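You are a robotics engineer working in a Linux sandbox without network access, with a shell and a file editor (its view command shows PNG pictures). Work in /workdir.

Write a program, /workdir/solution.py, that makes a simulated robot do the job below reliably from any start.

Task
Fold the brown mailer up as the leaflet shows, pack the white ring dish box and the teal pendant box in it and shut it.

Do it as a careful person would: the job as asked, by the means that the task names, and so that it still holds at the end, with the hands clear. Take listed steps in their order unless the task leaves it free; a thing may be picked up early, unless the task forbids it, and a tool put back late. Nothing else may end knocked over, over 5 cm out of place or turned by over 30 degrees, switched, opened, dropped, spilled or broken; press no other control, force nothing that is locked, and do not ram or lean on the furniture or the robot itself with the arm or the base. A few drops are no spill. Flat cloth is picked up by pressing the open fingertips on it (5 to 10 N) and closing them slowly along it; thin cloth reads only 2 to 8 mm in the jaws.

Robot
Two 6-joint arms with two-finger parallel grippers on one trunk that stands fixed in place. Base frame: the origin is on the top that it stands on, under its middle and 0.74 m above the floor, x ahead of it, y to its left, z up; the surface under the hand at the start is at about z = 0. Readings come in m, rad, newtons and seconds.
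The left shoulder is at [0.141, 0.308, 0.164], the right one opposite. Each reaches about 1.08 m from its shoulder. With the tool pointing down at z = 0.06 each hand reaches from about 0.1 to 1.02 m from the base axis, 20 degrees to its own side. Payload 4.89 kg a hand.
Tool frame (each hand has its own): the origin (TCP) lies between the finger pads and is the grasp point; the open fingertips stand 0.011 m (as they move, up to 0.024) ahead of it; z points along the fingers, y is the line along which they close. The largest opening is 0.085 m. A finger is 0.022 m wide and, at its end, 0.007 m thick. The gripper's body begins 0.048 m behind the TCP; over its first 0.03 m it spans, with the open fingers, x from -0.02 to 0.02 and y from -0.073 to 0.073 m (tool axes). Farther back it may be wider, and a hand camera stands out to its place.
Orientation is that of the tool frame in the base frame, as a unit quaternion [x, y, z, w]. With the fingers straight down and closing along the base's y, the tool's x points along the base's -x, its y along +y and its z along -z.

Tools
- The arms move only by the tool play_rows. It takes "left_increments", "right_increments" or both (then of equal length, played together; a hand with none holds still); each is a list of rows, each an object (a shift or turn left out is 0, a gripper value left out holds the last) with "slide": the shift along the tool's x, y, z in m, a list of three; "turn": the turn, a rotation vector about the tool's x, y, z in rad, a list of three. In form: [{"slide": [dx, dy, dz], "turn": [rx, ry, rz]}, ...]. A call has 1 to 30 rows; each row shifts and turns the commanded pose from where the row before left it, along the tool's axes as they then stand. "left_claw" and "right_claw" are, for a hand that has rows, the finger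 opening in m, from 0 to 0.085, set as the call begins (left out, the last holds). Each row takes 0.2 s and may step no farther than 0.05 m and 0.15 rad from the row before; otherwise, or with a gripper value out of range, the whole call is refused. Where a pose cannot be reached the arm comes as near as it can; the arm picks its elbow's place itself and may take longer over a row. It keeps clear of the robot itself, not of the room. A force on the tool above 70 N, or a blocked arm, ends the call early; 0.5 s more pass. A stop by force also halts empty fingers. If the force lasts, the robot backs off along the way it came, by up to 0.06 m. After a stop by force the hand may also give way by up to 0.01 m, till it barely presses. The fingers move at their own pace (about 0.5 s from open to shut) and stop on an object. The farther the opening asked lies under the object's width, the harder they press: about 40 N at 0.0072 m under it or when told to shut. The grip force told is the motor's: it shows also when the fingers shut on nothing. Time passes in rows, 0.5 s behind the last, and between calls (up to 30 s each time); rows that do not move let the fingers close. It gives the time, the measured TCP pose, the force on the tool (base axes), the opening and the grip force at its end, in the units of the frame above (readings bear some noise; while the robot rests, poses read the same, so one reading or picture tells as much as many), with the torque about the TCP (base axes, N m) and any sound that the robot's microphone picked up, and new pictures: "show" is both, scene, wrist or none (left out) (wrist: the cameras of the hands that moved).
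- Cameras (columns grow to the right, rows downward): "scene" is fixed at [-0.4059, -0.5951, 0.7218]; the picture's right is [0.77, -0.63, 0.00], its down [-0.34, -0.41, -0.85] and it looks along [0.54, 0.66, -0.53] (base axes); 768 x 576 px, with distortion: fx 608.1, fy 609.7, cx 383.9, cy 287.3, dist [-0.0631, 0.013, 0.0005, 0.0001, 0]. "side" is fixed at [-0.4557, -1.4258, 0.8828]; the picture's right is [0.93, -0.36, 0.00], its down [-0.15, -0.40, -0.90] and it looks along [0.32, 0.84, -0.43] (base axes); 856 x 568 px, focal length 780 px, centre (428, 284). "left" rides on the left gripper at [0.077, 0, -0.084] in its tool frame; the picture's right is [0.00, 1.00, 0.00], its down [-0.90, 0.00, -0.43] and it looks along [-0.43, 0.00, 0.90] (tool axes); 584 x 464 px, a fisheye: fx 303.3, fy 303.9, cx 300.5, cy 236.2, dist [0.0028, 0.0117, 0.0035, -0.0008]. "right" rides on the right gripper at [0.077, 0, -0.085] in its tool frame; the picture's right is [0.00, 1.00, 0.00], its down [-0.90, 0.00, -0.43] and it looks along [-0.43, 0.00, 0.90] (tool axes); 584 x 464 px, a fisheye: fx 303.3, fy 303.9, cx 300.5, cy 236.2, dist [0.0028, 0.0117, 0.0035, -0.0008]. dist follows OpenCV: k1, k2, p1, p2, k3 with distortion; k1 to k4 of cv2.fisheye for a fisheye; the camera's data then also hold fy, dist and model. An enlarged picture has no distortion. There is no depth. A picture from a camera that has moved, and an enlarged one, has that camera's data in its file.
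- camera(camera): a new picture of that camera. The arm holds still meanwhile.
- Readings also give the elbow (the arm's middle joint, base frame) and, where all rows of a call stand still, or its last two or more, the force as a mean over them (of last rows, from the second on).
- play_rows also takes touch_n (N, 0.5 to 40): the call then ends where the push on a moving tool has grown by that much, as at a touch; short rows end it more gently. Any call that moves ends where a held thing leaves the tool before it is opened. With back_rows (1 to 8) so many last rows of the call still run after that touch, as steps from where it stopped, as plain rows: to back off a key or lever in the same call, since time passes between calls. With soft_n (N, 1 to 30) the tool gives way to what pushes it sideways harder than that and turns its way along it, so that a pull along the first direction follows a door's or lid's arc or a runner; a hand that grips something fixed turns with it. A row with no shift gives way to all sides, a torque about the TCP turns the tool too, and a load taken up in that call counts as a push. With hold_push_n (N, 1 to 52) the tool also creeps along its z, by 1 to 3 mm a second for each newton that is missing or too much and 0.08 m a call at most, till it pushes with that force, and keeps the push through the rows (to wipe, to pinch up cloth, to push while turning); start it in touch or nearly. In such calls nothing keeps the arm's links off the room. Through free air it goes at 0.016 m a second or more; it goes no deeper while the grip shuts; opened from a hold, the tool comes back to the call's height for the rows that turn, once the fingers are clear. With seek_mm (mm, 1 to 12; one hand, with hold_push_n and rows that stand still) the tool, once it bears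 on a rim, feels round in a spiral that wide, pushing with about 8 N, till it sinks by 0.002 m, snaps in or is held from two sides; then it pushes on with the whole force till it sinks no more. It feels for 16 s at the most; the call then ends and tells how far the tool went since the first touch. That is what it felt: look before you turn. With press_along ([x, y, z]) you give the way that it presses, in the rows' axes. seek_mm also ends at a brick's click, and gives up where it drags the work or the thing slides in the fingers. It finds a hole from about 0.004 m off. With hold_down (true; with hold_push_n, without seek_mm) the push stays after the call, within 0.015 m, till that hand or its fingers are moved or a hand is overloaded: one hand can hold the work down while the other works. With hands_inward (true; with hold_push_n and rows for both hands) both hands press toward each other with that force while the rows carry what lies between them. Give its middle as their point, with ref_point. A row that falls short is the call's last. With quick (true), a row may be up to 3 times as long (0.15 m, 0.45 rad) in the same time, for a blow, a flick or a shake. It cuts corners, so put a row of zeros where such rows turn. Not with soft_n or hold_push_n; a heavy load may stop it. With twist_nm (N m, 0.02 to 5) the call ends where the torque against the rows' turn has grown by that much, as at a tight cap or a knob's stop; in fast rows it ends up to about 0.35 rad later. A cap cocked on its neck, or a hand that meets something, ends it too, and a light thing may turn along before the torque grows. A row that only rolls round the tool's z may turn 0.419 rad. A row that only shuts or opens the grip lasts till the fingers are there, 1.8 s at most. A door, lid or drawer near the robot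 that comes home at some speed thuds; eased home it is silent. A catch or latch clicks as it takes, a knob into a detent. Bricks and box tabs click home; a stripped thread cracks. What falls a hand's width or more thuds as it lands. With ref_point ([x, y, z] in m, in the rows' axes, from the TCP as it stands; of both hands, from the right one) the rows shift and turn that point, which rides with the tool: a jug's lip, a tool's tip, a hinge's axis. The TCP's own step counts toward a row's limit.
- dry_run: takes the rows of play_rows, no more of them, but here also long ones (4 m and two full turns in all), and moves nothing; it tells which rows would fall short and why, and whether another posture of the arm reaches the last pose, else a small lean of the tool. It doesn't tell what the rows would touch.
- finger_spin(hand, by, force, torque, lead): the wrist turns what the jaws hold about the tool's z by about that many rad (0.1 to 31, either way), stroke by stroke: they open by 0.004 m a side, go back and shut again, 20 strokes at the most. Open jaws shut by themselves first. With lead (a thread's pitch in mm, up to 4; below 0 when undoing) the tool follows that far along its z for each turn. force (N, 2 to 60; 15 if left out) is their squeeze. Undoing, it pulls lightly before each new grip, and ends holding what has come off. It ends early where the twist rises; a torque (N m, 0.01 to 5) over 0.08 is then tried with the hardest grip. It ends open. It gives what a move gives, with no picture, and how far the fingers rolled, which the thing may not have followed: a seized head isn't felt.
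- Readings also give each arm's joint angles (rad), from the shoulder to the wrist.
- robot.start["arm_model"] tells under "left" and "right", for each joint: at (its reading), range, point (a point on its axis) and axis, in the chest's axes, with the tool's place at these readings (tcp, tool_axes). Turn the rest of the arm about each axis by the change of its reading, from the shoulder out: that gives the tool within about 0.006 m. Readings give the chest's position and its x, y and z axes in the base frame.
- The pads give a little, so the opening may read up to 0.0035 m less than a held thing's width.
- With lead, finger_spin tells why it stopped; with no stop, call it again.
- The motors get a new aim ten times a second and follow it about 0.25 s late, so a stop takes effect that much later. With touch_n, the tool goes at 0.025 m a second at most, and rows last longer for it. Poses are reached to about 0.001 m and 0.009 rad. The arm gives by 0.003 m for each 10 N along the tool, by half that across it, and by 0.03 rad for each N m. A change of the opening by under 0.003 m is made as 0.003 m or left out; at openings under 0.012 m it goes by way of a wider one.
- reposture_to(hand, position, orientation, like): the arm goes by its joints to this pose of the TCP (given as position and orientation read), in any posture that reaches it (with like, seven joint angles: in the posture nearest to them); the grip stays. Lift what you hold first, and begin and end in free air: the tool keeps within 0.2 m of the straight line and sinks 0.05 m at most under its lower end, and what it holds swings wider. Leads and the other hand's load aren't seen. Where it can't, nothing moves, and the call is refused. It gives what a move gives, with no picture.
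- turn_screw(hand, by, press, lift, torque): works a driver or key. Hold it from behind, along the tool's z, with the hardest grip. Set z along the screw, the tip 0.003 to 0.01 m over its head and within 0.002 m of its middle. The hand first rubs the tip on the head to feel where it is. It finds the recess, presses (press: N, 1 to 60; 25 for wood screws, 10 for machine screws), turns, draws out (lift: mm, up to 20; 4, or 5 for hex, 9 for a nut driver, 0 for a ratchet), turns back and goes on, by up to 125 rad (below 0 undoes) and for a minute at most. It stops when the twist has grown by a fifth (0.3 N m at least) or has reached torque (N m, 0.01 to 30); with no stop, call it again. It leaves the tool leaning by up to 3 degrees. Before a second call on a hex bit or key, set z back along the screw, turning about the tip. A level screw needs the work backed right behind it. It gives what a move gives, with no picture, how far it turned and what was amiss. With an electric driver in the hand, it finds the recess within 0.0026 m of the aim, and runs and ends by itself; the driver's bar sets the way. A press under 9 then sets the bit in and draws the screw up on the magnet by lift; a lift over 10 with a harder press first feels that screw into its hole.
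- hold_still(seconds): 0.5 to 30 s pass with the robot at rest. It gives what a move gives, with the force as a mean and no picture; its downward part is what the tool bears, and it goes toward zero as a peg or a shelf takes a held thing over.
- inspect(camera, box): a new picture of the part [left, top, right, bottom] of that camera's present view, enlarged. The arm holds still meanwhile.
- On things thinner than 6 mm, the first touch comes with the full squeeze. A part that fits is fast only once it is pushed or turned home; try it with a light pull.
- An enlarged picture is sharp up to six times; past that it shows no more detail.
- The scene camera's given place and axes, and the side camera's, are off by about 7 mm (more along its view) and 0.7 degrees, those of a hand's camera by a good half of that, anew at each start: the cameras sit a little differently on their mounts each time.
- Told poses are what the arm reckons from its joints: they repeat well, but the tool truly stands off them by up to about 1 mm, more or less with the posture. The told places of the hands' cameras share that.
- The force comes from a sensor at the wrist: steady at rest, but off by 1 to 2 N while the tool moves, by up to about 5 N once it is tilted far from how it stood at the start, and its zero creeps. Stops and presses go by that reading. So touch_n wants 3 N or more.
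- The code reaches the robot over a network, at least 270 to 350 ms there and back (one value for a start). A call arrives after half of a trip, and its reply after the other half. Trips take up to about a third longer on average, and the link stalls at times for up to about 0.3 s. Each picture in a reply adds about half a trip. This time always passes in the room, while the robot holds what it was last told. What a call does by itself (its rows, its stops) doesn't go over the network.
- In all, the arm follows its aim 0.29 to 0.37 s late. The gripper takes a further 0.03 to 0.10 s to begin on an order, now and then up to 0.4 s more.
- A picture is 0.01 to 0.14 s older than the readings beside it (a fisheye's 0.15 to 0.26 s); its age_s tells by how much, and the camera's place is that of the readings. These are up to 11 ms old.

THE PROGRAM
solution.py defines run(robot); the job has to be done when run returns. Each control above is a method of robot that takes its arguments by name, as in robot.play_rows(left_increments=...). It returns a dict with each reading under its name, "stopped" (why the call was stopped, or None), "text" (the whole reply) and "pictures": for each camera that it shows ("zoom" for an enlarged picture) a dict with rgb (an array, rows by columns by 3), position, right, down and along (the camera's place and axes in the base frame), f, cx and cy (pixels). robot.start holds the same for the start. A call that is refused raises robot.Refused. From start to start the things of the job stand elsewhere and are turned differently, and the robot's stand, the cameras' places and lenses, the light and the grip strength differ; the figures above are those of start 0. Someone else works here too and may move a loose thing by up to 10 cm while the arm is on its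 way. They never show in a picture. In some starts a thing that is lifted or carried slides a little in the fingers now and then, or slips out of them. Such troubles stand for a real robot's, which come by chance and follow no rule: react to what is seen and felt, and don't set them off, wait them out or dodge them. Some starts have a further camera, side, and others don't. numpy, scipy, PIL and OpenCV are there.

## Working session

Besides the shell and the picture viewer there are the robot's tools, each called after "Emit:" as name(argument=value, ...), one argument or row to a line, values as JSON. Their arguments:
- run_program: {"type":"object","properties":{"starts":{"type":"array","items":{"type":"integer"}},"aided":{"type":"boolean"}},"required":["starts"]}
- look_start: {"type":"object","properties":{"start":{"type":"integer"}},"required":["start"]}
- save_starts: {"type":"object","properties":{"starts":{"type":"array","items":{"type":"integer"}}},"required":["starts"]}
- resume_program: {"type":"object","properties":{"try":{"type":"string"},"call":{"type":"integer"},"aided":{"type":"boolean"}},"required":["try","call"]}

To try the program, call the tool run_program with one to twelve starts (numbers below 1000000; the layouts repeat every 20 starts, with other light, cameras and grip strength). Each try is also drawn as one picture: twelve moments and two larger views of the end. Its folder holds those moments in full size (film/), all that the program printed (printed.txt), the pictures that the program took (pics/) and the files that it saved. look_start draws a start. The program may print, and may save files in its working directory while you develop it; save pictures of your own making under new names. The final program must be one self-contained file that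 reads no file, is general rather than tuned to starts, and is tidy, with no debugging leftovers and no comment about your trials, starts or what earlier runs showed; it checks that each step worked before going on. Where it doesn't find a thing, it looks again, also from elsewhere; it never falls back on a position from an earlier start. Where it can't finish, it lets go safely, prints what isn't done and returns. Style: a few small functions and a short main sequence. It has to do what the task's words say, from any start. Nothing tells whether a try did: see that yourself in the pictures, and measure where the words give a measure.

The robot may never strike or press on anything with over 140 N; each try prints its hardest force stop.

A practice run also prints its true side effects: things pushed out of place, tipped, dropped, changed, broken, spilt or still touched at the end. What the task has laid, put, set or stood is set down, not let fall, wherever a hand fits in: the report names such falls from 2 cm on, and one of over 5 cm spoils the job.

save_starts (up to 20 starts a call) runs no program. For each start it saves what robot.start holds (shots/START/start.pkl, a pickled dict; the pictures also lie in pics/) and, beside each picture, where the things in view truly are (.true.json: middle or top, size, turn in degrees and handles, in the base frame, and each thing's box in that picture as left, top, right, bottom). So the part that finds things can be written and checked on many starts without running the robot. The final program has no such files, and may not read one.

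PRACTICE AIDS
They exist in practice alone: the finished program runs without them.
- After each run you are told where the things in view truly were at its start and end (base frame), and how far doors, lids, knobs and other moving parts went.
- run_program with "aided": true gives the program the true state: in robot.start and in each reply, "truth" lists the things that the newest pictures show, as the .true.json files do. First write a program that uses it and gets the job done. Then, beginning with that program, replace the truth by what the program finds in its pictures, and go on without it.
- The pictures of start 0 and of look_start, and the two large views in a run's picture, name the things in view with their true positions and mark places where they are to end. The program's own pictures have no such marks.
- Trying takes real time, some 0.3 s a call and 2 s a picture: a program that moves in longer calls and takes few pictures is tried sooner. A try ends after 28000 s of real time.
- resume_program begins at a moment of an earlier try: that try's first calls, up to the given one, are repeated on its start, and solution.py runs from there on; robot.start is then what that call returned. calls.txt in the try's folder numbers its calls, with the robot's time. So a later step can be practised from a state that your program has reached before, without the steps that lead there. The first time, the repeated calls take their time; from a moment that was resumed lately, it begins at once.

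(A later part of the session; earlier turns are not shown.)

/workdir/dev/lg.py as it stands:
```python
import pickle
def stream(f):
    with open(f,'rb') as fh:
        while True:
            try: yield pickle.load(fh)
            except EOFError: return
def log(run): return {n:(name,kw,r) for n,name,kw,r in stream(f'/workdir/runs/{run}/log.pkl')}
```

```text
truly, at the end (base frame, m): brown mailer middle [0.223, -0.004, 0.002], turned -87.0 degrees; white ring dish box middle [0.222, -0.003, 0.013], turned -88.0 degrees; brown mailer inside top [0.227, -0.004, 0.003], turned -87.0 degrees; teal pendant box middle [0.223, -0.004, 0.032], turned 3.0 degrees; brown mailer left wall top middle [0.219, 0.081, 0.064], turned to 90.2 degrees (shut 90.0, open 0.0); brown mailer right wall top middle [0.227, -0.089, 0.063], turned to 92.2 degrees (shut 90.0, open 0.0); brown mailer lid middle [0.223, -0.004, 0.061], turned to 91.5 degrees (shut 90.0, open 0.0); brown mailer left lid wing middle [0.221, 0.069, 0.039], turned to 100.7 degrees (shut 90.0, open 0.0); brown mailer left outer wall middle [0.219, 0.085, 0.033], turned to 89.6 degrees (shut 90.0, open 0.0); brown mailer left inner wall middle [0.219, 0.078, 0.033], turned to 89.2 degrees (shut 90.0, open 0.0); brown mailer left front ear middle [0.189, 0.08, 0.031], turned to 89.5 degrees (shut 90.0, open 0.0); brown mailer left back ear middle [0.248, 0.083, 0.031], turned to 89.5 degrees (shut 90.0, open 0.0); brown mailer right lid wing middle [0.228, -0.076, 0.039], turned to 101.0 degrees (shut 90.0, open 0.0); brown mailer right back ear middle [0.256, -0.087, 0.031], turned to 89.5 degrees (shut 90.0, open 0.0); brown mailer right outer wall middle [0.227, -0.092, 0.033], turned to 89.6 degrees (shut 90.0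, open 0.0); brown mailer right inner wall middle [0.227, -0.085, 0.033], turned to 87.2 degrees (shut 90.0, open 0.0)
truly, parts that move: brown mailer tuck flap turns from 90 (shut) to 0 (open) degrees: -0 at the start, -9.2 to 109 on the way, 88.1 at the end; brown mailer left lid wing turns from 90 (shut) to 0 (open) degrees: 0 at the start, 0 to 172 on the way, 100.7 at the end; brown mailer right lid wing turns from 90 (shut) to 0 (open) degrees: 0 at the start, 0 to 172 on the way, 101 at the end; brown mailer left back ear turns from 90 (shut) to 0 (open) degrees: 0 at the start, -14 to 153.4 on the way, 89.5 at the end; brown mailer lid turns from 90 (shut) to 0 (open) degrees: -0 at the start, -8.9 to 91.5 on the way, 91.5 at the end; brown mailer left inner wall turns from 90 (shut) to 0 (open) degrees: 0 at the start, 0 to 110.1 on the way, 89.2 at the end; brown mailer left wall top turns from 90 (shut) to 0 (open) degrees: 0 at the start, -0.3 to 95.3 on the way, 90.2 at the end; brown mailer back wall turns from 90 (shut) to 0 (open) degrees: -0 at the start, -0.1 to 142.8 on the way, 91 at the end

start 66: the program ran to its end; ended at 732 s after 286 calls; force stops 0; side effects: none; picture: runs/046_start66/film.png
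truly, at the start (base frame, m): brown mailer middle [0.042, 0.173, 0.002], turned -101.0 degrees; white ring dish box middle [0.327, -0.124, 0.01], turned 128.0 degrees; brown mailer inside top [0.046, 0.173, 0.003], turned -101.0 degrees; teal pendant box middle [0.064, -0.136, 0.009], turned 58.0 degrees; mailer leaflet middle [0.484, 0.227, 0.133], turned -96.0 degrees; brown mailer left lid wing middle [0.224, 0.239, 0.002], turned to 0.0 degrees (shut 90.0, open 0.0); brown mailer left back ear middle [0.144, 0.263, 0.002], turned to 0.0 degrees (shut 90.0, open 0.0); brown mailer left inner wall middle [0.079, 0.357, 0.002], turned to 0.0 degrees (shut 90.0, open 0.0); brown mailer left wall top middle [0.072, 0.324, 0.002], turned to 0.0 degrees (shut 90.0, open 0.0); brown mailer tuck flap middle [0.281, 0.125, 0.002], turned to -0.0 degrees (shut 90.0, open 0.0); brown mailer left outer wall middle [0.066, 0.29, 0.002], turned to -0.0 degrees (shut 90.0, open 0.0); brown mailer lid middle [0.204, 0.141, 0.002], turned to -0.0 degrees (shut 90.0, open 0.0)
truly, at the end (base frame, m): brown mailer middle [0.223, -0.003, 0.002], turned -92.0 degrees; white ring dish box middle [0.221, 0.003, 0.013], turned 88.0 degrees; brown mailer inside top [0.227, -0.003, 0.003], turned -92.0 degrees; teal pendant box middle [-0.043, -0.16, 0.009], turned 90.0 degrees
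truly, parts that move: brown mailer left lid wing turns from 90 (shut) to 0 (open) degrees: 0 at the start, 0 to 172 on the way, 86.7 at the end; brown mailer left back ear turns from 90 (shut) to 0 (open) degrees: 0 at the start, -13.1 to 151.5 on the way, 88.1 at the end; brown mailer left inner wall turns from 90 (shut) to 0 (open) degrees: 0 at the start, 0 to 111.4 on the way, 42.4 at the end; brown mailer left wall top turns from 90 (shut) to 0 (open) degrees: 0 at the start, 0 to 104.8 on the way, 76.2 at the end; brown mailer tuck flap turns from 90 (shut) to 0 (open) degrees: -0 at the start, -8.4 to 84.5 on the way, 17.4 at the end; brown mailer left outer wall turns from 90 (shut) to 0 (open) degrees: -0 at the start, -19.5 to 90.4 on the way, 44.7 at the end; brown mailer lid turns from 90 (shut) to 0 (open) degrees: -0 at the start, -8.1 to 7.1 on the way, -1.3 at the end; brown mailer right lid wing turns from 90 (shut) to 0 (open) degrees: 0 at the start, 0 to 172 on the way, 101.3 at the end
Stopped: Failed('the mailer or a box is nowhere to be seen'). Not done: pack_b; shut_m.

start 67: the program ran to its end; ended at 703 s after 279 calls; force stops 0; side effects: none; picture: runs/046_start67/film.png
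truly, at the start (base frame, m): brown mailer middle [0.147, -0.157, 0.002], turned 90.0 degrees; white ring dish box middle [0.065, 0.104, 0.012], turned -21.0 degrees; brown mailer inside top [0.143, -0.157, 0.003], turned 90.0 degrees; teal pendant box middle [0.217, 0.274, 0.009], turned 43.0 degrees
truly, at the end (base frame, m): brown mailer middle [0.221, 0.002, 0.002], turned -91.0 degrees; white ring dish box middle [0.219, 0.002, 0.013], turned -91.0 degrees; brown mailer inside top [0.225, 0.002, 0.003], turned -91.0 degrees; teal pendant box middle [0.22, 0.003, 0.032], turned 89.0 degrees; brown mailer right wall top middle [0.22, -0.084, 0.064], turned to 89.3 degrees (shut 90.0, open 0.0); brown mailer left wall top middle [0.222, 0.087, 0.064], turned to 90.9 degrees (shut 90.0, open 0.0); brown mailer lid middle [0.222, 0.002, 0.061], turned to 91.5 degrees (shut 90.0, open 0.0); brown mailer right lid wing middle [0.222, -0.071, 0.039], turned to 100.7 degrees (shut 90.0, open 0.0); brown mailer right inner wall middle [0.22, -0.08, 0.033], turned to 90.0 degrees (shut 90.0, open 0.0); brown mailer right outer wall middle [0.22, -0.087, 0.033], turned to 89.6 degrees (shut 90.0, open 0.0); brown mailer right front ear middle [0.19, -0.083, 0.031], turned to 89.6 degrees (shut 90.0, open 0.0); brown mailer right back ear middle [0.249, -0.084, 0.031], turned to 89.5 degrees (shut 90.0, open 0.0); brown mailer left lid wing middle [0.224, 0.074, 0.039], turned to 100.9 degrees (shut 90.0, open 0.0); brown mailer left back ear middle [0.251, 0.086, 0.031], turned to 89.5 degrees (shut 90.0, open 0.0); brown mailer left outer wall middle [0.222, 0.09, 0.033], turned to 89.6 degrees (shut 90.0, open 0.0); brown mailer left inner wall middle [0.222, 0.083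, 0.033], turned to 88.5 degrees (shut 90.0, open 0.0)
truly, parts that move: brown mailer right inner wall turns from 90 (shut) to 0 (open) degrees: 0 at the start, 0 to 109.1 on the way, 90 at the end; brown mailer right front ear turns from 90 (shut) to 0 (open) degrees: -0 at the start, -8.9 to 157.5 on the way, 89.6 at the end; brown mailer right wall top turns from 90 (shut) to 0 (open) degrees: -0 at the start, -0 to 94.9 on the way, 89.3 at the end; brown mailer right outer wall turns from 90 (shut) to 0 (open) degrees: -0 at the start, -17.2 to 90.4 on the way, 89.6 at the end; brown mailer right back ear turns from 90 (shut) to 0 (open) degrees: 0 at the start, -16.3 to 150.6 on the way, 89.5 at the end; brown mailer right lid wing turns from 90 (shut) to 0 (open) degrees: 0 at the start, 0 to 172 on the way, 100.7 at the end; brown mailer front wall turns from 90 (shut) to 0 (open) degrees: -0 at the start, -0 to 140.7 on the way, 89.3 at the end; brown mailer left front ear turns from 90 (shut) to 0 (open) degrees: -0 at the start, -8.9 to 157.3 on the way, 89.5 at the end

start 68: the program ran to its end; ended at 743 s after 289 calls; force stops 0; side effects: none; picture: runs/046_start68/film.png
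truly, at the start (base frame, m): brown mailer middle [0.242, -0.167, 0.002], turned 91.0 degrees; white ring dish box middle [0.1, 0.116, 0.01], turned 164.0 degrees; brown mailer inside top [0.238, -0.167, 0.003], turned 91.0 degrees; teal pendant box middle [0.237, 0.143, 0.009], turned -63.0 degrees; brown mailer left front ear middle [0.325, -0.274, 0.002], turned to -0.0 degrees (shut 90.0, open 0.0); brown mailer left inner wall middle [0.244, -0.354, 0.002], turned to 0.0 degrees (shut 90.0, open 0.0); brown mailer left wall top middle [0.243, -0.321, 0.002], turned to 0.0 degrees (shut 90.0, open 0.0); brown mailer front wall middle [0.325, -0.166, 0.002], turned to 0.0 degrees (shut 90.0, open 0.0); brown mailer left outer wall middle [0.243, -0.286, 0.002], turned to -0.0 degrees (shut 90.0, open 0.0); brown mailer right front ear middle [0.323, -0.058, 0.002], turned to -0.0 degrees (shut 90.0, open 0.0); brown mailer left back ear middle [0.161, -0.276, 0.002], turned to 0.0 degrees (shut 90.0, open 0.0)
truly, at the end (base frame, m): brown mailer middle [0.225, 0.007, 0.002], turned -94.0 degrees; white ring dish box middle [0.222, 0.006, 0.013], turned -93.0 degrees; brown mailer inside top [0.229, 0.006, 0.003], turned -94.0 degrees; teal pendant box middle [0.223, 0.009, 0.032], turned 86.0 degrees; brown mailer right wall top middle [0.219, -0.078, 0.064], turned to 89.0 degrees (shut 90.0, open 0.0); brown mailer left wall top middle [0.232, 0.092, 0.064], turned to 89.6 degrees (shut 90.0, open 0.0); brown mailer lid middle [0.226, 0.007, 0.061], turned to 91.5 degrees (shut 90.0, open 0.0); brown mailer right lid wing middle [0.221, -0.066, 0.039], turned to 101.0 degrees (shut 90.0, open 0.0); brown mailer right inner wall middle [0.219, -0.074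, 0.033], turned to 90.4 degrees (shut 90.0, open 0.0); brown mailer right outer wall middle [0.218, -0.082, 0.033], turned to 89.6 degrees (shut 90.0, open 0.0); brown mailer right front ear middle [0.189, -0.076, 0.031], turned to 89.4 degrees (shut 90.0, open 0.0); brown mailer right back ear middle [0.247, -0.08, 0.031], turned to 89.5 degrees (shut 90.0, open 0.0); brown mailer left lid wing middle [0.232, 0.079, 0.039], turned to 101.0 degrees (shut 90.0, open 0.0); brown mailer left back ear middle [0.261, 0.089, 0.031], turned to 89.5 degrees (shut 90.0, open 0.0); brown mailer left outer wall middle [0.232, 0.095, 0.033], turned to 89.6 degrees (shut 90.0, open 0.0); brown mailer left inner wall middle [0.232, 0.088, 0.033], turned to 89.8 degrees (shut 90.0, open 0.0)
truly, parts that move: brown mailer left front ear turns from 90 (shut) to 0 (open) degrees: -0 at the start, -8.5 to 152.9 on the way, 89.5 at the end; brown mailer left inner wall turns from 90 (shut) to 0 (open) degrees: 0 at the start, -0.5 to 109.8 on the way, 89.8 at the end; brown mailer left wall top turns from 90 (shut) to 0 (open) degrees: 0 at the start, 0 to 99.2 on the way, 89.6 at the end; brown mailer front wall turns from 90 (shut) to 0 (open) degrees: 0 at the start, 0 to 140.1 on the way, 89.3 at the end; brown mailer left outer wall turns from 90 (shut) to 0 (open) degrees: -0 at the start, -0.1 to 90.4 on the way, 89.6 at the end; brown mailer right front ear turns from 90 (shut) to 0 (open) degrees: -0 at the start, -10.9 to 152 on the way, 89.4 at the end; brown mailer left back ear turns from 90 (shut) to 0 (open) degrees: 0 at the start, -17.4 to 159.8 on the way, 89.5 at the end; brown mailer right inner wall turns from 90 (shut) to 0 (open) degrees: 0 at the start, 0 to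 110.2 on the way, 90.4 at the end

start 69: the program ran to its end; ended at 592 s after 230 calls; force stops 0; side effects: none; picture: runs/046_start69/film.png
truly, at the start (base frame, m): brown mailer middle [0.072, 0.168, 0.002], turned -104.0 degrees; white ring dish box middle [0.44, -0.16, 0.01], turned 83.0 degrees; brown mailer inside top [0.076, 0.167, 0.003], turned -104.0 degrees; teal pendant box middle [0.201, -0.141, 0.009], turned -114.0 degrees; mailer leaflet middle [0.53, 0.244, 0.133], turned -82.0 degrees; brown mailer left lid wing middle [0.257, 0.224, 0.002], turned to 0.0 degrees (shut 90.0, open 0.0); brown mailer tuck flap middle [0.308, 0.108, 0.002], turned to -0.0 degrees (shut 90.0, open 0.0); brown mailer left back ear middle [0.178, 0.252, 0.002], turned to 0.0 degrees (shut 90.0, open 0.0)
truly, at the end (base frame, m): brown mailer middle [0.217, 0.109, 0.002], turned -88.0 degrees; white ring dish box middle [0.484, -0.161, 0.01], turned 90.0 degrees; brown mailer inside top [0.221, 0.11, 0.003], turned -88.0 degrees; teal pendant box middle [0.376, -0.329, 0.009], turned 0.0 degrees; brown mailer tuck flap middle [0.266, 0.111, 0.192], turned to 13.8 degrees (shut 90.0, open 0.0); brown mailer right lid wing middle [0.275, 0.012, 0.115], turned to 0.3 degrees (shut 90.0, open 0.0); brown mailer left lid wing middle [0.267, 0.211, 0.115], turned to 1.1 degrees (shut 90.0, open 0.0); brown mailer lid middle [0.271, 0.112, 0.114], turned to 0.1 degrees (shut 90.0, open 0.0); brown mailer left wall top middle [0.214, 0.195, 0.064], turned to 88.2 degrees (shut 90.0, open 0.0); brown mailer right inner wall middle [0.224, -0.053, 0.058], turned to 21.9 degrees (shut 90.0, open 0.0); brown mailer left inner wall middle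 [0.214, 0.191, 0.033], turned to 91.1 degrees (shut 90.0, open 0.0); brown mailer left outer wall middle [0.214, 0.198, 0.033], turned to 89.5 degrees (shut 90.0, open 0.0); brown mailer left front ear middle [0.184, 0.193, 0.031], turned to 89.4 degrees (shut 90.0, open 0.0); brown mailer left back ear middle [0.244, 0.196, 0.031], turned to 89.4 degrees (shut 90.0, open 0.0); brown mailer right wall top middle [0.223, -0.038, 0.028], turned to 22.3 degrees (shut 90.0, open 0.0); brown mailer right back ear middle [0.251, 0.027, 0.031], turned to 91.8 degrees (shut 90.0, open 0.0)
truly, parts that move: brown mailer left lid wing turns from 90 (shut) to 0 (open) degrees: 0 at the start, 0 to 1.5 on the way, 1.1 at the end; brown mailer tuck flap turns from 90 (shut) to 0 (open) degrees: -0 at the start, -9.3 to 84.6 on the way, 13.8 at the end; brown mailer left back ear turns from 90 (shut) to 0 (open) degrees: 0 at the start, -18 to 152.1 on the way, 89.4 at the end; brown mailer lid turns from 90 (shut) to 0 (open) degrees: -0 at the start, -1.4 to 7.5 on the way, 0.1 at the end; brown mailer back wall turns from 90 (shut) to 0 (open) degrees: -0 at the start, -0.1 to 144.1 on the way, 89.3 at the end; brown mailer right lid wing turns from 90 (shut) to 0 (open) degrees: 0 at the start, 0 to 0.4 on the way, 0.3 at the end; brown mailer right back ear turns from 90 (shut) to 0 (open) degrees: 0 at the start, -18 to 160.1 on the way, 91.8 at the end; brown mailer left outer wall turns from 90 (shut) to 0 (open) degrees: -0 at the start, -16.8 to 90.4 on the way, 89.5 at the end
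Stopped: Failed('the mailer does not look as it should'). Not done: fold_s; fold_w; pack_b; shut_m.

start 71: the program ran to its end; ended at 721 s after 287 calls; force stops 0; side effects: none; picture: runs/046_start71/film.png
truly, at the start (base frame, m): brown mailer middle [0.062, 0.203, 0.002], turned -81.0 degrees; white ring dish box middle [0.254, -0.11, 0.01], turned -175.0 degrees; brown mailer inside top [0.066, 0.204, 0.003], turned -81.0 degrees; teal pendant box middle [0.198, -0.328, 0.009], turned 79.0 degrees; mailer leaflet middle [0.496, 0.142, 0.133], turned -75.0 degrees; brown mailer right lid wing middle [0.241, 0.131, 0.002], turned to 0.0 degrees (shut 90.0, open 0.0); brown mailer tuck flap middle [0.302, 0.242, 0.002], turned to -0.0 degrees (shut 90.0, open 0.0)
truly, at the end (base frame, m): brown mailer middle [0.225, -0.006, 0.002], turned -87.0 degrees; white ring dish box middle [0.222, -0.004, 0.013], turned -88.0 degrees; brown mailer inside top [0.229, -0.005, 0.003], turned -87.0 degrees; teal pendant box middle [0.223, -0.006, 0.032], turned 3.0 degrees; brown mailer left wall top middle [0.221, 0.08, 0.064], turned to 88.2 degrees (shut 90.0, open 0.0); brown mailer right wall top middle [0.23, -0.091, 0.063], turned to 91.7 degrees (shut 90.0, open 0.0); brown mailer lid middle [0.226, -0.006, 0.061], turned to 91.5 degrees (shut 90.0, open 0.0); brown mailer left lid wing middle [0.223, 0.067, 0.039], turned to 100.5 degrees (shut 90.0, open 0.0); brown mailer left inner wall middle [0.221, 0.076, 0.033], turned to 91.1 degrees (shut 90.0, open 0.0); brown mailer left outer wall middle [0.22, 0.083, 0.033], turned to 89.6 degrees (shut 90.0, open 0.0); brown mailer left front ear middle [0.191, 0.078, 0.031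], turned to 89.4 degrees (shut 90.0, open 0.0); brown mailer left back ear middle [0.249, 0.081, 0.031], turned to 89.5 degrees (shut 90.0, open 0.0); brown mailer right lid wing middle [0.23, -0.078, 0.039], turned to 101.1 degrees (shut 90.0, open 0.0); brown mailer right back ear middle [0.259, -0.089, 0.031], turned to 89.5 degrees (shut 90.0, open 0.0); brown mailer right outer wall middle [0.23, -0.094, 0.033], turned to 89.6 degrees (shut 90.0, open 0.0); brown mailer right inner wall middle [0.23, -0.087, 0.033], turned to 87.7 degrees (shut 90.0, open 0.0)
truly, parts that move: brown mailer right lid wing turns from 90 (shut) to 0 (open) degrees: 0 at the start, 0 to 172 on the way, 101.1 at the end; brown mailer tuck flap turns from 90 (shut) to 0 (open) degrees: -0 at the start, -9.7 to 106.5 on the way, 88.1 at the end; brown mailer lid turns from 90 (shut) to 0 (open) degrees: -0 at the start, -8.4 to 91.5 on the way, 91.5 at the end; brown mailer right back ear turns from 90 (shut) to 0 (open) degrees: 0 at the start, -17.8 to 157.2 on the way, 89.5 at the end; brown mailer back wall turns from 90 (shut) to 0 (open) degrees: -0 at the start, -0 to 144 on the way, 91 at the end; brown mailer left lid wing turns from 90 (shut) to 0 (open) degrees: 0 at the start, 0 to 172 on the way, 100.5 at the end; brown mailer right outer wall turns from 90 (shut) to 0 (open) degrees: -0 at the start, -0 to 90.4 on the way, 89.6 at the end; brown mailer right wall top turns from 90 (shut) to 0 (open) degrees: 0 at the start, 0 to 99.4 on the way, 91.7 at the end

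start 72: the program ran to its end; ended at 589 s after 223 calls; force stops 0; side effects: none; picture: runs/046_start72/film.png
truly, at the start (base frame, m): brown mailer middle [0.055, 0.204, 0.002], turned -58.0 degrees; white ring dish box middle [0.253, -0.147, 0.01], turned 117.0 degrees; brown mailer inside top [0.058, 0.206, 0.003], turned -58.0 degrees; teal pendant box middle [0.017, -0.192, 0.009], turned -16.0 degrees; mailer leaflet middle [0.441, 0.072, 0.133], turned -86.0 degrees; brown mailer tuck flap middle [0.262, 0.334, 0.002], turned to -0.0 degrees (shut 90.0, open 0.0); brown mailer right lid wing middle [0.248, 0.208, 0.002], turned to 0.0 degrees (shut 90.0, open 0.0); brown mailer lid middle [0.195, 0.292, 0.002], turned to -0.0 degrees (shut 90.0, open 0.0); brown mailer left lid wing middle [0.142, 0.377, 0.002], turned to 0.0 degrees (shut 90.0, open 0.0); brown mailer right inner wall middle [0.155, 0.045, 0.002], turned to 0.0 degrees (shut 90.0, open 0.0); brown mailer right back ear middle [0.182, 0.156, 0.002], turned to 0.0 degrees (shut 90.0, open 0.0)
truly, at the end (base frame, m): brown mailer middle [0.217, 0.115, 0.002], turned -90.0 degrees; white ring dish box middle [0.448, -0.245, 0.01], turned -90.0 degrees; brown mailer inside top [0.221, 0.115, 0.003], turned -90.0 degrees; teal pendant box middle [-0.043, -0.161, 0.009], turned 0.0 degrees; brown mailer tuck flap middle [0.267, 0.115, 0.192], turned to 12.5 degrees (shut 90.0, open 0.0); brown mailer right lid wing middle [0.271, 0.015, 0.115], turned to 0.5 degrees (shut 90.0, open 0.0); brown mailer left lid wing middle [0.271, 0.215, 0.115], turned to 1.2 degrees (shut 90.0, open 0.0); brown mailer lid middle [0.271, 0.115, 0.114], turned to 0.1 degrees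 (shut 90.0, open 0.0); brown mailer left wall top middle [0.217, 0.2, 0.064], turned to 89.8 degrees (shut 90.0, open 0.0); brown mailer right inner wall middle [0.217, -0.045, 0.055], turned to 28.6 degrees (shut 90.0, open 0.0); brown mailer left inner wall middle [0.217, 0.197, 0.033], turned to 89.6 degrees (shut 90.0, open 0.0); brown mailer left outer wall middle [0.217, 0.204, 0.033], turned to 89.5 degrees (shut 90.0, open 0.0); brown mailer left back ear middle [0.247, 0.2, 0.032], turned to 89.4 degrees (shut 90.0, open 0.0); brown mailer right back ear middle [0.247, 0.031, 0.032], turned to 92.2 degrees (shut 90.0, open 0.0); brown mailer right wall top middle [0.217, -0.035, 0.023], turned to 27.8 degrees (shut 90.0, open 0.0); brown mailer front wall middle [0.164, 0.115, 0.032], turned to 89.0 degrees (shut 90.0, open 0.0)
truly, parts that move: brown mailer tuck flap turns from 90 (shut) to 0 (open) degrees: -0 at the start, -10 to 81.6 on the way, 12.5 at the end; brown mailer right lid wing turns from 90 (shut) to 0 (open) degrees: 0 at the start, 0 to 0.7 on the way, 0.5 at the end; brown mailer lid turns from 90 (shut) to 0 (open) degrees: -0 at the start, -1.4 to 6.3 on the way, 0.1 at the end; brown mailer left lid wing turns from 90 (shut) to 0 (open) degrees: 0 at the start, -0.9 to 1.4 on the way, 1.2 at the end; brown mailer right inner wall turns from 90 (shut) to 0 (open) degrees: 0 at the start, 0 to 87.7 on the way, 28.6 at the end; brown mailer right back ear turns from 90 (shut) to 0 (open) degrees: 0 at the start, -16.9 to 161.2 on the way, 92.2 at the end; brown mailer right wall top turns from 90 (shut) to 0 (open) degrees: 0 at the start, -1.1 to 99.3 on the way, 27.8 at the end; brown mailer right outer wall turns from 90 (shut) to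 0 (open) degrees: -0 at the start, -0.1 to 90.4 on the way, 18.1 at the end
Stopped: Failed('the mailer does not look as it should'). Not done: fold_s; fold_w; pack_b; shut_m.

start 73: the program ran to its end; ended at 724 s after 274 calls; force stops 0; side effects: none; picture: runs/046_start73/film.png
truly, at the start (base frame, m): brown mailer middle [0.174, -0.248, 0.002], turned 63.0 degrees; white ring dish box middle [0.001, 0.235, 0.01], turned -6.0 degrees; brown mailer inside top [0.171, -0.246, 0.003], turned 63.0 degrees; teal pendant box middle [0.287, 0.221, 0.009], turned 100.0 degrees; brown mailer right inner wall middle [0.26, -0.081, 0.002], turned to 0.0 degrees (shut 90.0, open 0.0); brown mailer right wall top middle [0.244, -0.111, 0.002], turned to 0.0 degrees (shut 90.0, open 0.0); brown mailer right front ear middle [0.297, -0.189, 0.002], turned to -0.0 degrees (shut 90.0, open 0.0); brown mailer front wall middle [0.248, -0.286, 0.002], turned to 0.0 degrees (shut 90.0, open 0.0); brown mailer right outer wall middle [0.229, -0.142, 0.002], turned to -0.0 degrees (shut 90.0, open 0.0); brown mailer left front ear middle [0.198, -0.381, 0.002], turned to -0.0 degrees (shut 90.0, open 0.0)
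truly, at the end (base frame, m): brown mailer middle [0.225, 0.004, 0.002], turned -92.0 degrees; white ring dish box middle [0.222, 0.004, 0.013], turned 89.0 degrees; brown mailer inside top [0.229, 0.004, 0.003], turned -92.0 degrees; teal pendant box middle [0.223, 0.006, 0.032], turned 179.0 degrees; brown mailer right wall top middle [0.223, -0.081, 0.063], turned to 92.1 degrees (shut 90.0, open 0.0); brown mailer left wall top middle [0.228, 0.089, 0.063], turned to 91.7 degrees (shut 90.0, open 0.0); brown mailer lid middle [0.226, 0.004, 0.061], turned to 91.5 degrees (shut 90.0, open 0.0); brown mailer right lid wing middle [0.225, -0.069, 0.039], turned to 100.3 degrees (shut 90.0, open 0.0); brown mailer right outer wall middle [0.223, -0.085, 0.033], turned to 89.6 degrees (shut 90.0, open 0.0); brown mailer right inner wall middle [0.223, -0.078, 0.033], turned to 87.2 degrees (shut 90.0, open 0.0); brown mailer right front ear middle [0.193, -0.081, 0.031], turned to 89.5 degrees (shut 90.0, open 0.0); brown mailer right back ear middle [0.252, -0.082, 0.031], turned to 89.5 degrees (shut 90.0, open 0.0); brown mailer left lid wing middle [0.229, 0.076, 0.039], turned to 101.0 degrees (shut 90.0, open 0.0); brown mailer left back ear middle [0.257, 0.088, 0.031], turned to 89.5 degrees (shut 90.0, open 0.0); brown mailer left outer wall middle [0.228, 0.092, 0.033], turned to 89.6 degrees (shut 90.0, open 0.0); brown mailer left inner wall middle [0.228, 0.085, 0.033], turned to 87.6 degrees (shut 90.0, open 0.0)
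truly, parts that move: brown mailer right inner wall turns from 90 (shut) to 0 (open) degrees: 0 at the start, 0 to 110.5 on the way, 87.2 at the end; brown mailer right wall top turns from 90 (shut) to 0 (open) degrees: 0 at the start, 0 to 94 on the way, 92.1 at the end; brown mailer right front ear turns from 90 (shut) to 0 (open) degrees: -0 at the start, -12.6 to 156.6 on the way, 89.5 at the end; brown mailer front wall turns from 90 (shut) to 0 (open) degrees: 0 at the start, 0 to 140.3 on the way, 89.3 at the end; brown mailer right outer wall turns from 90 (shut) to 0 (open) degrees: -0 at the start, -17.2 to 90.4 on the way, 89.6 at the end; brown mailer left front ear turns from 90 (shut) to 0 (open) degrees: -0 at the start, -8.1 to 157.9 on the way, 89.5 at the end; brown mailer right lid wing turns from 90 (shut) to 0 (open) degrees: 0 at the start, 0 to 172 on the way, 100.3 at the end; brown mailer right back ear turns from 90 (shut) to 0 (open) degrees: 0 at the start, -19.6 to 150.5 on the way, 89.5 at the end

start 74: the program ran to its end; ended at 778 s after 291 calls; force stops 0; side effects: none; picture: runs/046_start74/film.png
truly, at the start (base frame, m): brown mailer middle [0.047, 0.175, 0.002], turned -95.0 degrees; white ring dish box middle [0.083, -0.263, 0.01], turned -2.0 degrees; brown mailer inside top [0.051, 0.174, 0.003], turned -95.0 degrees; teal pendant box middle [0.161, -0.094, 0.009], turned -26.0 degrees; mailer leaflet middle [0.416, 0.256, 0.133], turned -75.0 degrees; brown mailer tuck flap middle [0.29, 0.153, 0.002], turned to -0.0 degrees (shut 90.0, open 0.0); brown mailer right lid wing middle [0.203, 0.061, 0.002], turned to 0.0 degrees (shut 90.0, open 0.0); brown mailer lid middle [0.212, 0.16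, 0.002], turned to -0.0 degrees (shut 90.0, open 0.0); brown mailer right back ear middle [0.12, 0.06, 0.002], turned to 0.0 degrees (shut 90.0, open 0.0); brown mailer left lid wing middle [0.221, 0.259, 0.002], turned to 0.0 degrees (shut 90.0, open 0.0); brown mailer back wall middle [0.131, 0.167, 0.002], turned to -0.0 degrees (shut 90.0, open 0.0)
truly, at the end (base frame, m): brown mailer middle [0.221, -0.001, 0.002], turned -89.0 degrees; white ring dish box middle [0.218, -0.003, 0.013], turned 91.0 degrees; brown mailer inside top [0.225, -0.001, 0.003], turned -89.0 degrees; brown mailer left wall top middle [0.22, 0.084, 0.063], turned to 92.6 degrees (shut 90.0, open 0.0); brown mailer right wall top middle [0.222, -0.086, 0.064], turned to 90.4 degrees (shut 90.0, open 0.0); brown mailer lid middle [0.221, -0.001, 0.061], turned to 91.5 degrees (shut 90.0, open 0.0); brown mailer left lid wing middle [0.221, 0.072, 0.039], turned to 101.2 degrees (shut 90.0, open 0.0); brown mailer left outer wall middle [0.22, 0.088, 0.033], turned to 89.6 degrees (shut 90.0, open 0.0); brown mailer left inner wall middle [0.22, 0.081, 0.033], turned to 86.7 degrees (shut 90.0, open 0.0); brown mailer left back ear middle [0.249, 0.085, 0.031], turned to 89.5 degrees (shut 90.0, open 0.0); brown mailer right lid wing middle [0.223, -0.073, 0.039], turned to 100.8 degrees (shut 90.0, open 0.0); brown mailer right back ear middle [0.251, -0.085, 0.031], turned to 89.5 degrees (shut 90.0, open 0.0); brown mailer right outer wall middle [0.222, -0.089, 0.033], turned to 89.6 degrees (shut 90.0, open 0.0); brown mailer right inner wall middle [0.222, -0.082, 0.033], turned to 88.9 degrees (shut 90.0, open 0.0); brown mailer right front ear middle [0.192, -0.086, 0.031],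 turned to 89.5 degrees (shut 90.0, open 0.0); brown mailer tuck flap middle [0.171, -0.001, 0.032], turned to 88.1 degrees (shut 90.0, open 0.0)
truly, parts that move: brown mailer tuck flap turns from 90 (shut) to 0 (open) degrees: -0 at the start, -10.5 to 106.5 on the way, 88.1 at the end; brown mailer right lid wing turns from 90 (shut) to 0 (open) degrees: 0 at the start, 0 to 172 on the way, 100.8 at the end; brown mailer lid turns from 90 (shut) to 0 (open) degrees: -0 at the start, -7.7 to 91.5 on the way, 91.5 at the end; brown mailer right back ear turns from 90 (shut) to 0 (open) degrees: 0 at the start, -18.4 to 155.7 on the way, 89.5 at the end; brown mailer left lid wing turns from 90 (shut) to 0 (open) degrees: 0 at the start, -0.9 to 172 on the way, 101.2 at the end; brown mailer back wall turns from 90 (shut) to 0 (open) degrees: -0 at the start, -0.1 to 144.3 on the way, 91 at the end; brown mailer left back ear turns from 90 (shut) to 0 (open) degrees: 0 at the start, -18.4 to 152.2 on the way, 89.5 at the end; brown mailer right outer wall turns from 90 (shut) to 0 (open) degrees: -0 at the start, -0 to 90.4 on the way, 89.6 at the end
```

```bash
cd /workdir; for s in 61 62 63 64 66 67 68 69 71 72 73 74; do echo "--- $s"; grep -E "False|match|FAILED|force on|out of reach|HOLDS" runs/046_start$s/notes.txt | cut -c1-190; done
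```

```text
--- 61
   match teal 0.83
   match white 0.96
   match teal 0.95
FAILED Failed('a side wall does not lock') ['fold_sides:1181', 'fold_side:1157']
--- 62
   match teal 0.95
   match white 0.94
   HOLDS white True (0.222, 0.0, 0.013, -92.0, 0)
   match teal 0.95
   HOLDS teal True (0.225, -0.001, 0.032, -91.0, 0)
--- 63
   match white 0.97
   match teal 0.95
   match white 0.9
   HOLDS white True (0.218, -0.001, 0.013, -89.0, 0)
   match teal 0.95
   HOLDS teal True (0.223, -0.003, 0.032, 3.0, 0)
--- 64
   match white 0.97
   match teal 0.97
   match white 0.95
   HOLDS white True (0.219, -0.002, 0.013, -89.0, 0)
   match teal 0.9
   HOLDS teal True (0.223, -0.003, 0.032, 2.0, 0)
--- 66
   match white 0.96
   match teal 0.85
   match teal 0.95
   match card 0.82
   match card 0.76
   match white 0.98
   match card 0.69
   LOOK pack_box:1262 False [-1.1  4.2 -0.4] L:8/-1 llw:108/87 low:91/44 lwt:90/105 liw:90/11
   HOLDS white False (0.221, 0.003, 0.013, 88.0, 0)
   match white 0.48
   FIND search:641 white False [ 0.485 -0.158 90.303] (0.221, 0.003, 0.013, 88.0, 0)
   match white 0.31
   FIND search:641 white False [ 0.485 -0.158 90.303] (0.221, 0.003, 0.013, 88.0, 0)
FAILED Failed('the mailer or a box is nowhere to be seen') ['pack_boxes:1274', 'pack_box:1268', 'search:643']
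--- 67
   match white 0.95
   match teal 0.99
   match white 0.95
   HOLDS white True (0.217, 0.001, 0.013, -91.0, 0)
   match teal 0.98
   HOLDS teal True (0.219, 0.003, 0.032, 89.0, 0)
--- 68
   match white 0.96
   match teal 0.99
   match white 0.98
   HOLDS white True (0.218, 0.002, 0.013, -91.0, 0)
   match teal 0.99
   HOLDS teal True (0.223, 0.008, 0.032, 86.0, 0)
--- 69
   match white 0.96
   match teal 0.94
   match card 0.62
   LOOK roll_side:1146 False [-20.7   9.7 -14.8] row:90/4 rwt:90/0 riw:90/2
   match card 0.64
   LOOK roll_side:1146 False [-1.7 13.7  0.2] row:90/20 rwt:90/20 riw:90/20
FAILED Failed('the mailer does not look as it should') ['fold_sides:1181', 'fold_side:1157', 'roll_side:1146', 'check:1015']
--- 71
   match white 0.89
   match teal 0.74
   match teal 0.87
   match white 0.94
   HOLDS white True (0.218, -0.001, 0.013, -89.0, 0)
   match teal 0.62
   match teal 0.72
   match teal 0.62
   match teal 0.69
   match teal 0.61
   match teal 0.71
   match teal 0.97
   HOLDS teal True (0.222, -0.006, 0.032, 3.0, 0)
--- 72
   match teal 0.82
   match white 0.95
   match teal 0.97
   match card 0.59
   LOOK roll_side:1146 False [-19.2   9.  -14.8] row:90/6 rwt:90/-1 riw:90/2
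   match card 0.62
   LOOK roll_side:1146 False [-0.2 14.   1.2] rwt:90/32 riw:90/33
FAILED Failed('the mailer does not look as it should') ['fold_sides:1181', 'fold_side:1157', 'roll_side:1146', 'check:1015']
--- 73
   match white 0.93
   match teal 0.98
   match card 0.78
   match white 0.98
   HOLDS white True (0.22, 0.003, 0.013, 89.0, 0)
   match teal 0.97
   HOLDS teal True (0.222, 0.005, 0.032, 179.0, 0)
--- 74
   match white 0.95
   match teal 0.98
   match white 0.9
   HOLDS white True (0.216, -0.002, 0.013, 91.0, 0)
   match teal 0.93
   HOLDS teal True (0.218, -0.002, 0.032, 91.0, 0)
```

```bash
cd /workdir && for s in 69 72; do echo "--- $s"; awk '/tow:/{f=1} f' runs/046_start$s/notes.txt | awk '/raise_side/{f=1} f' | cut -c1-230 | head -40; done
```

```text
--- 69
#196 raise_side:1111 t=517.2 l[-2,0,19]w9.5 R[0,0,0]w50.0 
#197 raise_side:1112 t=519.5 l[0,-1,17]w9.5 R[-2,-9,5]w52.5 M=(0.215,0.116,0.002,-90.0,0)
#198 raise_side:1114 t=526.4 l[-1,2,18]w9.5 R[0,0,1]w50.0 riw=12.9 rwt=35.0
#199 raise_side:1115 t=528.5 l[1,1,16]w9.5 R[0,0,-1]w50.0 riw=3.4 rwt=16.6
#200 raise_side:1116 t=530.1 l[1,1,15]w9.5 R[0,1,-1]w0.0 
   LOOK raise_side:1116 True [-0.2  0.9  0.1]
#202 roll_side:1136 t=533.0 l[1,0,15]w9.5 R[0,1,1]w40.0 row=34.9
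#203 roll_side:1137 t=538.2 l[0,1,17]w9.5 R[-1,0,2]w40.5 riw=38.0 row=90.2 rwt=99.1
#204 roll_side:1139 t=539.9 l[0,-1,2]w9.5 R[-1,1,1]w31.2 riw=49.1 stopped:stopped in row 1 (right hand): the held thing left the tool; the commanded pose is now the measured one
#205 roll_side:1139 t=541.1 L[1,-1,10]w9.5 R[-1,2,0]w30.7 
#206 roll_side:1139 t=543.2 l[0,0,1]w9.5 R[0,1,0]w22.7 M=(0.215,0.117,0.002,-90.0,0) rbe=89.4 riw=61.5 stopped:stopped in row 1 (right hand): the held thing left the tool; the commanded pose is now the measured one
#207 roll_side:1139 t=544.3 L[1,1,11]w9.5 R[0,3,0]w22.5 M=(0.215,0.116,0.002,-90.0,0)
#208 roll_side:1140 t=545.6 l[0,-4,12]w9.5 R[1,7,-2]w17.5 M=(0.215,0.114,0.004,-90.0,2) riw=84.8 rwt=82.5
#209 roll_side:1141 t=547.6 l[1,-6,10]w9.5 R[-3,-4,34]w17.5 M=(0.215,0.114,0.002,-90.0,0)
#210 roll_side:1143 t=548.7 l[0,-4,11]w9.5 R[0,-1,2]w16.8 riw=89.6 rwt=79.3
#211 roll_side:1144 t=550.4 l[1,-4,10]w9.5 R[0,0,-1]w29.5 M=(0.215,0.115,0.002,-90.0,0) rfe=88.8 riw=48.7 row=56.9 rwt=58.7
#212 roll_side:1145 t=553.8 l[2,-2,10]w9.5 R[0,0,-1]w0.0 rfe=91.1 riw=50.8 row=50.2
#213 roll_side:1146 t=555.7 l[2,-2,10]w9.5 R[0,0,-1]w0.0 
   LOOK roll_side:1146 True [-0.7  0.7  0.2]
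#215 roll_side:1136 t=558.6 l[0,-1,13]w9.5 R[0,0,0]w40.0 riw=48.1
#216 roll_side:1137 t=563.7 l[-1,4,13]w9.5 R[0,0,10]w87.5 M=(0.215,0.118,0.002,-90.0,0) rbe=117.2 rfe=117.3 riw=59.0 row=58.8
#217 roll_side:1139 t=564.9 l[-1,4,13]w9.5 R[0,4,12]w88.0 rbe=95.9 rfe=95.7 row=55.9
#218 roll_side:1139 t=566.0 l[1,0,9]w9.5 R[0,9,12]w87.5 M=(0.215,0.117,0.002,-90.0,0) rbe=85.9 rfe=86.0
#219 roll_side:1140 t=567.3 l[0,1,10]w9.5 R[0,3,6]w86.7 M=(0.215,0.116,0.002,-90.0,0) row=50.2
#220 roll_side:1141 t=569.3 l[-1,0,11]w9.5 R[-5,12,25]w88.0 riw=62.2
#221 roll_side:1143 t=570.4 l[0,0,10]w9.5 R[-2,-1,5]w84.8 riw=54.8 row=47.4 rwt=65.1
#222 roll_side:1144 t=572.1 l[-2,1,12]w9.5 R[0,0,0]w32.5 rbe=92.1 rfe=91.4 riw=41.0 row=50.7 rwt=55.9
#223 roll_side:1145 t=575.5 l[0,1,11]w9.5 R[0,-2,2]w11.5 riw=31.2 row=43.2 rwt=74.1
#224 roll_side:1146 t=577.4 l[6,-8,13]w30.0 R[-5,11,-10]w5.3 M=(0.235,0.106,0.065,-75.0,41) lwt=90.1 riw=2.1 row=4.0 rwt=0.1
   match card 0.62
   LOOK roll_side:1146 False [-20.7   9.7 -14.8] row:90/4 rwt:90/0 riw:90/2
#226 roll_side:1146 t=580.5 l[-1,-2,7]w19.2 R[0,0,0]w0.0 M=(0.216,0.101,0.044,-90.0,29) riw=18.6 rwt=18.2 stopped:stopped in row 5 (right hand): the held thing left the tool; the commanded pose is now the measured one
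#227 roll_side:1146 t=585.4 L[0,-1,23]w19.2 R[0,0,1]w0.0 M=(0.216,0.102,0.043,-90.0,28) row=20.5
   match card 0.64
   LOOK roll_side:1146 False [-1.7 13.7  0.2] row:90/20 rwt:90/20 riw:90/20
FAILED Failed('the mailer does not look as it should') ['fold_sides:1181', 'fold_side:1157', 'roll_side:1146', 'check:1015']
#229 let_go:1317 t=589.8 L[0,0,0]w49.5 r[0,0,1]w0.0 M=(0.217,0.109,0.002,-88.0,0) riw=21.9 row=22.7 rwt=22.3
#230 let_go:1317 t=591.7 l[0,0,0]w49.5 R[1,0,0]w30.0 
--- 72
#183 raise_side:1111 t=495.0 l[2,-1,10]w9.7 R[-1,0,0]w50.4 
#184 raise_side:1112 t=497.2 l[1,0,11]w9.7 R[0,-8,4]w52.6 
#185 raise_side:1114 t=504.2 l[0,2,12]w9.7 R[-1,0,-1]w50.4 M=(0.217,0.117,0.002,-90.0,0)
#186 raise_side:1115 t=506.5 l[0,1,12]w9.7 R[-1,0,-1]w50.4 
#187 raise_side:1116 t=508.1 l[0,1,12]w9.7 R[-1,0,-1]w0.0 
#188 cam M=(0.216,0.117,0.002,-90.0,0)
   LOOK raise_side:1116 True [0.4 0.  0.1]
#189 raise_side:1111 t=511.3 l[1,1,11]w9.7 R[-1,0,0]w49.7 rwt=7.5
#190 raise_side:1112 t=513.5 l[-1,0,12]w9.7 R[-1,-8,3]w51.5 
#191 raise_side:1114 t=520.5 l[0,1,11]w9.7 R[0,-1,0]w50.0 riw=10.8 rwt=21.7
#192 raise_side:1115 t=522.8 l[0,1,12]w9.7 R[-1,0,0]w49.7 riw=4.6 rwt=11.4
#193 raise_side:1116 t=524.4 l[1,0,10]w9.7 R[-1,-1,-1]w0.0 
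   LOOK raise_side:1116 True [-0.1 -0.2 -0. ]
#195 roll_side:1136 t=527.3 l[2,0,9]w9.7 R[-1,0,-1]w40.0 row=39.6
#196 roll_side:1137 t=532.5 l[0,0,11]w9.7 R[-2,0,2]w40.3 riw=36.9 row=90.3 rwt=99.3
#197 roll_side:1139 t=533.7 l[1,0,10]w9.7 R[0,0,2]w31.3 riw=48.3
#198 roll_side:1139 t=535.6 l[0,1,11]w9.7 R[0,2,1]w22.3 rbe=90.4 riw=60.1
#199 roll_side:1140 t=537.0 l[1,-2,10]w9.7 R[-1,4,-2]w18.0 M=(0.216,0.115,0.004,-90.0,2) riw=80.9 rwt=85.2
#200 roll_side:1141 t=539.1 l[1,-5,9]w9.7 R[-3,-5,29]w18.7 M=(0.217,0.115,0.002,-90.0,0) riw=83.0
#201 roll_side:1143 t=540.3 l[1,-2,10]w9.7 R[-2,-3,2]w17.6 M=(0.217,0.116,0.002,-90.0,0) riw=87.7 rwt=80.5
#202 roll_side:1144 t=542.1 l[2,-2,9]w9.7 R[-1,-1,-1]w30.2 rfe=88.7 riw=47.9 row=56.7 rwt=58.2
#203 roll_side:1145 t=545.6 l[2,-2,10]w9.7 R[-1,0,0]w0.0 riw=50.4 row=50.2
#204 roll_side:1146 t=547.5 l[1,-1,10]w9.7 R[-1,0,-1]w0.0 
   LOOK roll_side:1146 True [-1.2  0.   0.2]
#206 roll_side:1136 t=550.6 l[1,-2,10]w9.7 R[-1,-1,-1]w40.0 M=(0.216,0.116,0.002,-90.0,0) riw=46.7 rwt=56.1
#207 roll_side:1137 t=555.9 l[-1,2,10]w9.7 R[-2,-4,7]w83.5 M=(0.217,0.118,0.002,-90.0,0) rbe=114.9 rfe=114.7 riw=52.3 row=58.1 rwt=64.7
#208 roll_side:1139 t=557.8 l[0,2,10]w9.7 R[0,-4,4]w58.7 
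#209 roll_side:1139 t=559.0 l[0,1,9]w9.7 R[-1,1,5]w56.5 rbe=95.1 rfe=94.7
#210 roll_side:1140 t=560.8 l[0,-1,2]w9.7 R[-2,-1,3]w50.0 rbe=91.7 rfe=85.7 row=49.4 rwt=67.2 stopped:stopped in row 2 (right hand): the held thing left the tool; the commanded pose is now the measured one
#211 roll_side:1140 t=562.1 L[3,1,8]w9.7 R[0,-1,6]w50.0 
#212 roll_side:1141 t=564.6 l[1,0,0]w9.7 R[-1,-1,4]w64.1 row=46.7 stopped:stopped in row 5 (right hand): the held thing left the tool; the commanded pose is now the measured one
#213 roll_side:1141 t=565.8 L[1,3,8]w9.7 R[-1,-1,4]w65.9 
#214 roll_side:1143 t=567.0 l[0,3,9]w9.7 R[-1,-1,4]w67.0 
#215 roll_side:1144 t=568.8 l[3,1,7]w9.7 R[0,0,-1]w31.7 M=(0.216,0.117,0.002,-90.0,0) rfe=90.8 riw=46.7 rwt=56.1
#216 roll_side:1145 t=572.1 l[2,1,8]w9.7 R[-1,-3,2]w8.3 riw=40.6 row=41.1 rwt=68.3
#217 roll_side:1146 t=574.2 l[6,-8,12]w31.0 R[-6,9,-10]w4.7 M=(0.235,0.107,0.064,-75.0,40) riw=2.2 row=5.8 rwt=-1.1
#218 cam M=(0.235,0.107,0.064,-75.0,41)
   match card 0.59
   LOOK roll_side:1146 False [-19.2   9.  -14.8] row:90/6 rwt:90/-1 riw:90/2
#219 roll_side:1146 t=577.4 l[0,-3,8]w19.1 R[0,0,0]w0.0 M=(0.217,0.101,0.04,-90.0,26) riw=18.5 rwt=16.7 stopped:stopped in row 5 (right hand): the held thing left the tool; the commanded pose is now the measured one
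```

```bash
cd /workdir/dev && cat data.py | head -80
```

```text
import sys; sys.path.insert(0,'/workdir/dev')
from m1 import *
import json, glob, os
def load(f):
    f=f.replace('.png','')
    p=json.load(open(f+'.json')); p={k:(np.array(v) if isinstance(v,list) else v) for k,v in p.items()}
    p['rgb']=np.array(Image.open(f+'.png').convert('RGB')); p['hand']=f.split('_')[-1]; p['file']=f; return p
def save(im,f='/workdir/tmp/a.png'): Image.fromarray(np.clip(im,0,255).astype('uint8')).save(f)
def tile(ims,cols):
    ims=list(ims)+[ims[0]*0]*(-len(ims)%cols)
    return np.vstack([np.hstack(ims[i:i+cols]) for i in range(0,len(ims),cols)])
exec(open('/workdir/dev/old/dbg.py').read().split('class Spy')[0].replace('def note','def _note'))
LONG={'F':'front','B':'back','L':'lid','T':'tuck',**{a+k:n+m for a,m in (('r','+'),('l','-')) for k,n in (('fe','front ear'),('be','back ear'),('lw','wing'),('ow','outer'),('wt','top'),('iw','inner'))}}
def moment(run,n):
    log=pickle.load(open(f'/workdir/runs/{run}/log.pkl','rb')); T={}
    for k in sorted(log):
        if k<=n: T.update(truth(log[k]['r']))
    r=log[n]['r']; shots=[]
    for h in HANDS:
        R=Rot.from_quat(r[h+'_orientation']).as_matrix(); c=r[h+'_position']+R@[0.077,0,-0.0845]
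        fs=[(np.linalg.norm(json.load(open(f))['position']-c),f) for f in glob.glob(f'/workdir/runs/{run}/pics/*_{h}.json')]
        if fs and min(fs)[0]<0.002: shots.append(load(min(fs)[1][:-5]))
    return shots,np.array([T['M'][0],T['M'][1],T['M'][3]]),{LONG[k]:v for k,v in T.items() if k in LONG}
from lg import *
def looks(run,kind='measure'):
    out=[d for d in stream(f'/workdir/runs/{run}/looks.pkl') if d['kind']==kind]
    for d in out:
        d['sight']=S=Sight(); S.mounts,S.sureness=d['mounts'],d['sureness']
        d['shots']=[(h,{**s,'rgb':cv2.imdecode(s['rgb'],1)}) for h,s in d['shots']]
    return out
def pics(d): return [d['sight'].picture(h,s) for h,s in d['shots']]
def overlay(p,slabs,k=2,col=(255,255,0),im=None):
    im=cv2.resize(p.shot['rgb'],None,fx=k,fy=k,interpolation=cv2.INTER_CUBIC) if im is None else im
    for s in slabs:
        for q in (p.project(s[:,0])+.5)*k-.5: cv2.circle(im,tuple(int(round(x)) for x in np.clip(q,-99,9999)),0,col,-1)
    return im
def rows_of(run,n):
    L=log(run); r=[L[k][2] for k in range(n-1,0,-1) if k in L and 'left_position' in L[k][2]][0]
    P={h:(np.array(r[h+'_position']),Rot.from_quat(r[h+'_orientation']).as_matrix()) for h in HANDS}; W={h:L[n][1].get(h+'_claw',r[h+'_grip_width']) for h in HANDS}
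    out=[dict(P)]; hs=[h for h in HANDS if h+'_increments' in L[n][1]]
    for i in range(len(L[n][1][hs[0]+'_increments'])):
        for h in hs:
            p,R=P[h]; row=L[n][1][h+'_increments'][i]; P[h]=p+R@row['slide'],R@Rot.from_rotvec(row['turn']).as_matrix()
        out.append(dict(P))
    r=L[n][2]
    return out,W,{h:(np.array(r[h+'_position']),Rot.from_quat(r[h+'_orientation']).as_matrix()) for h in HANDS}
def stage(run,name): return pickle.load(open(f'/workdir/runs/{run}/stage_{name}.pkl','rb'))
def redo(d):
    P=pics(d); sc=Scene(type('A',(),{'obstacles':{}})); sc.sight=d['sight']; sc.places=dict(d['places']); sc.angles=dict(d['angles'])
    return P,sc,sc.measure(P,d['loose'])
def classes(p):
    im=np.zeros(p.table.shape+(3,),'uint8')
    im[p.table]=(90,70,160)
    for c,col in (('card',(200,140,60)),('white',(230,230,230)),('teal',(0,200,180))): im[p.shows[c]]=col
    return im
```

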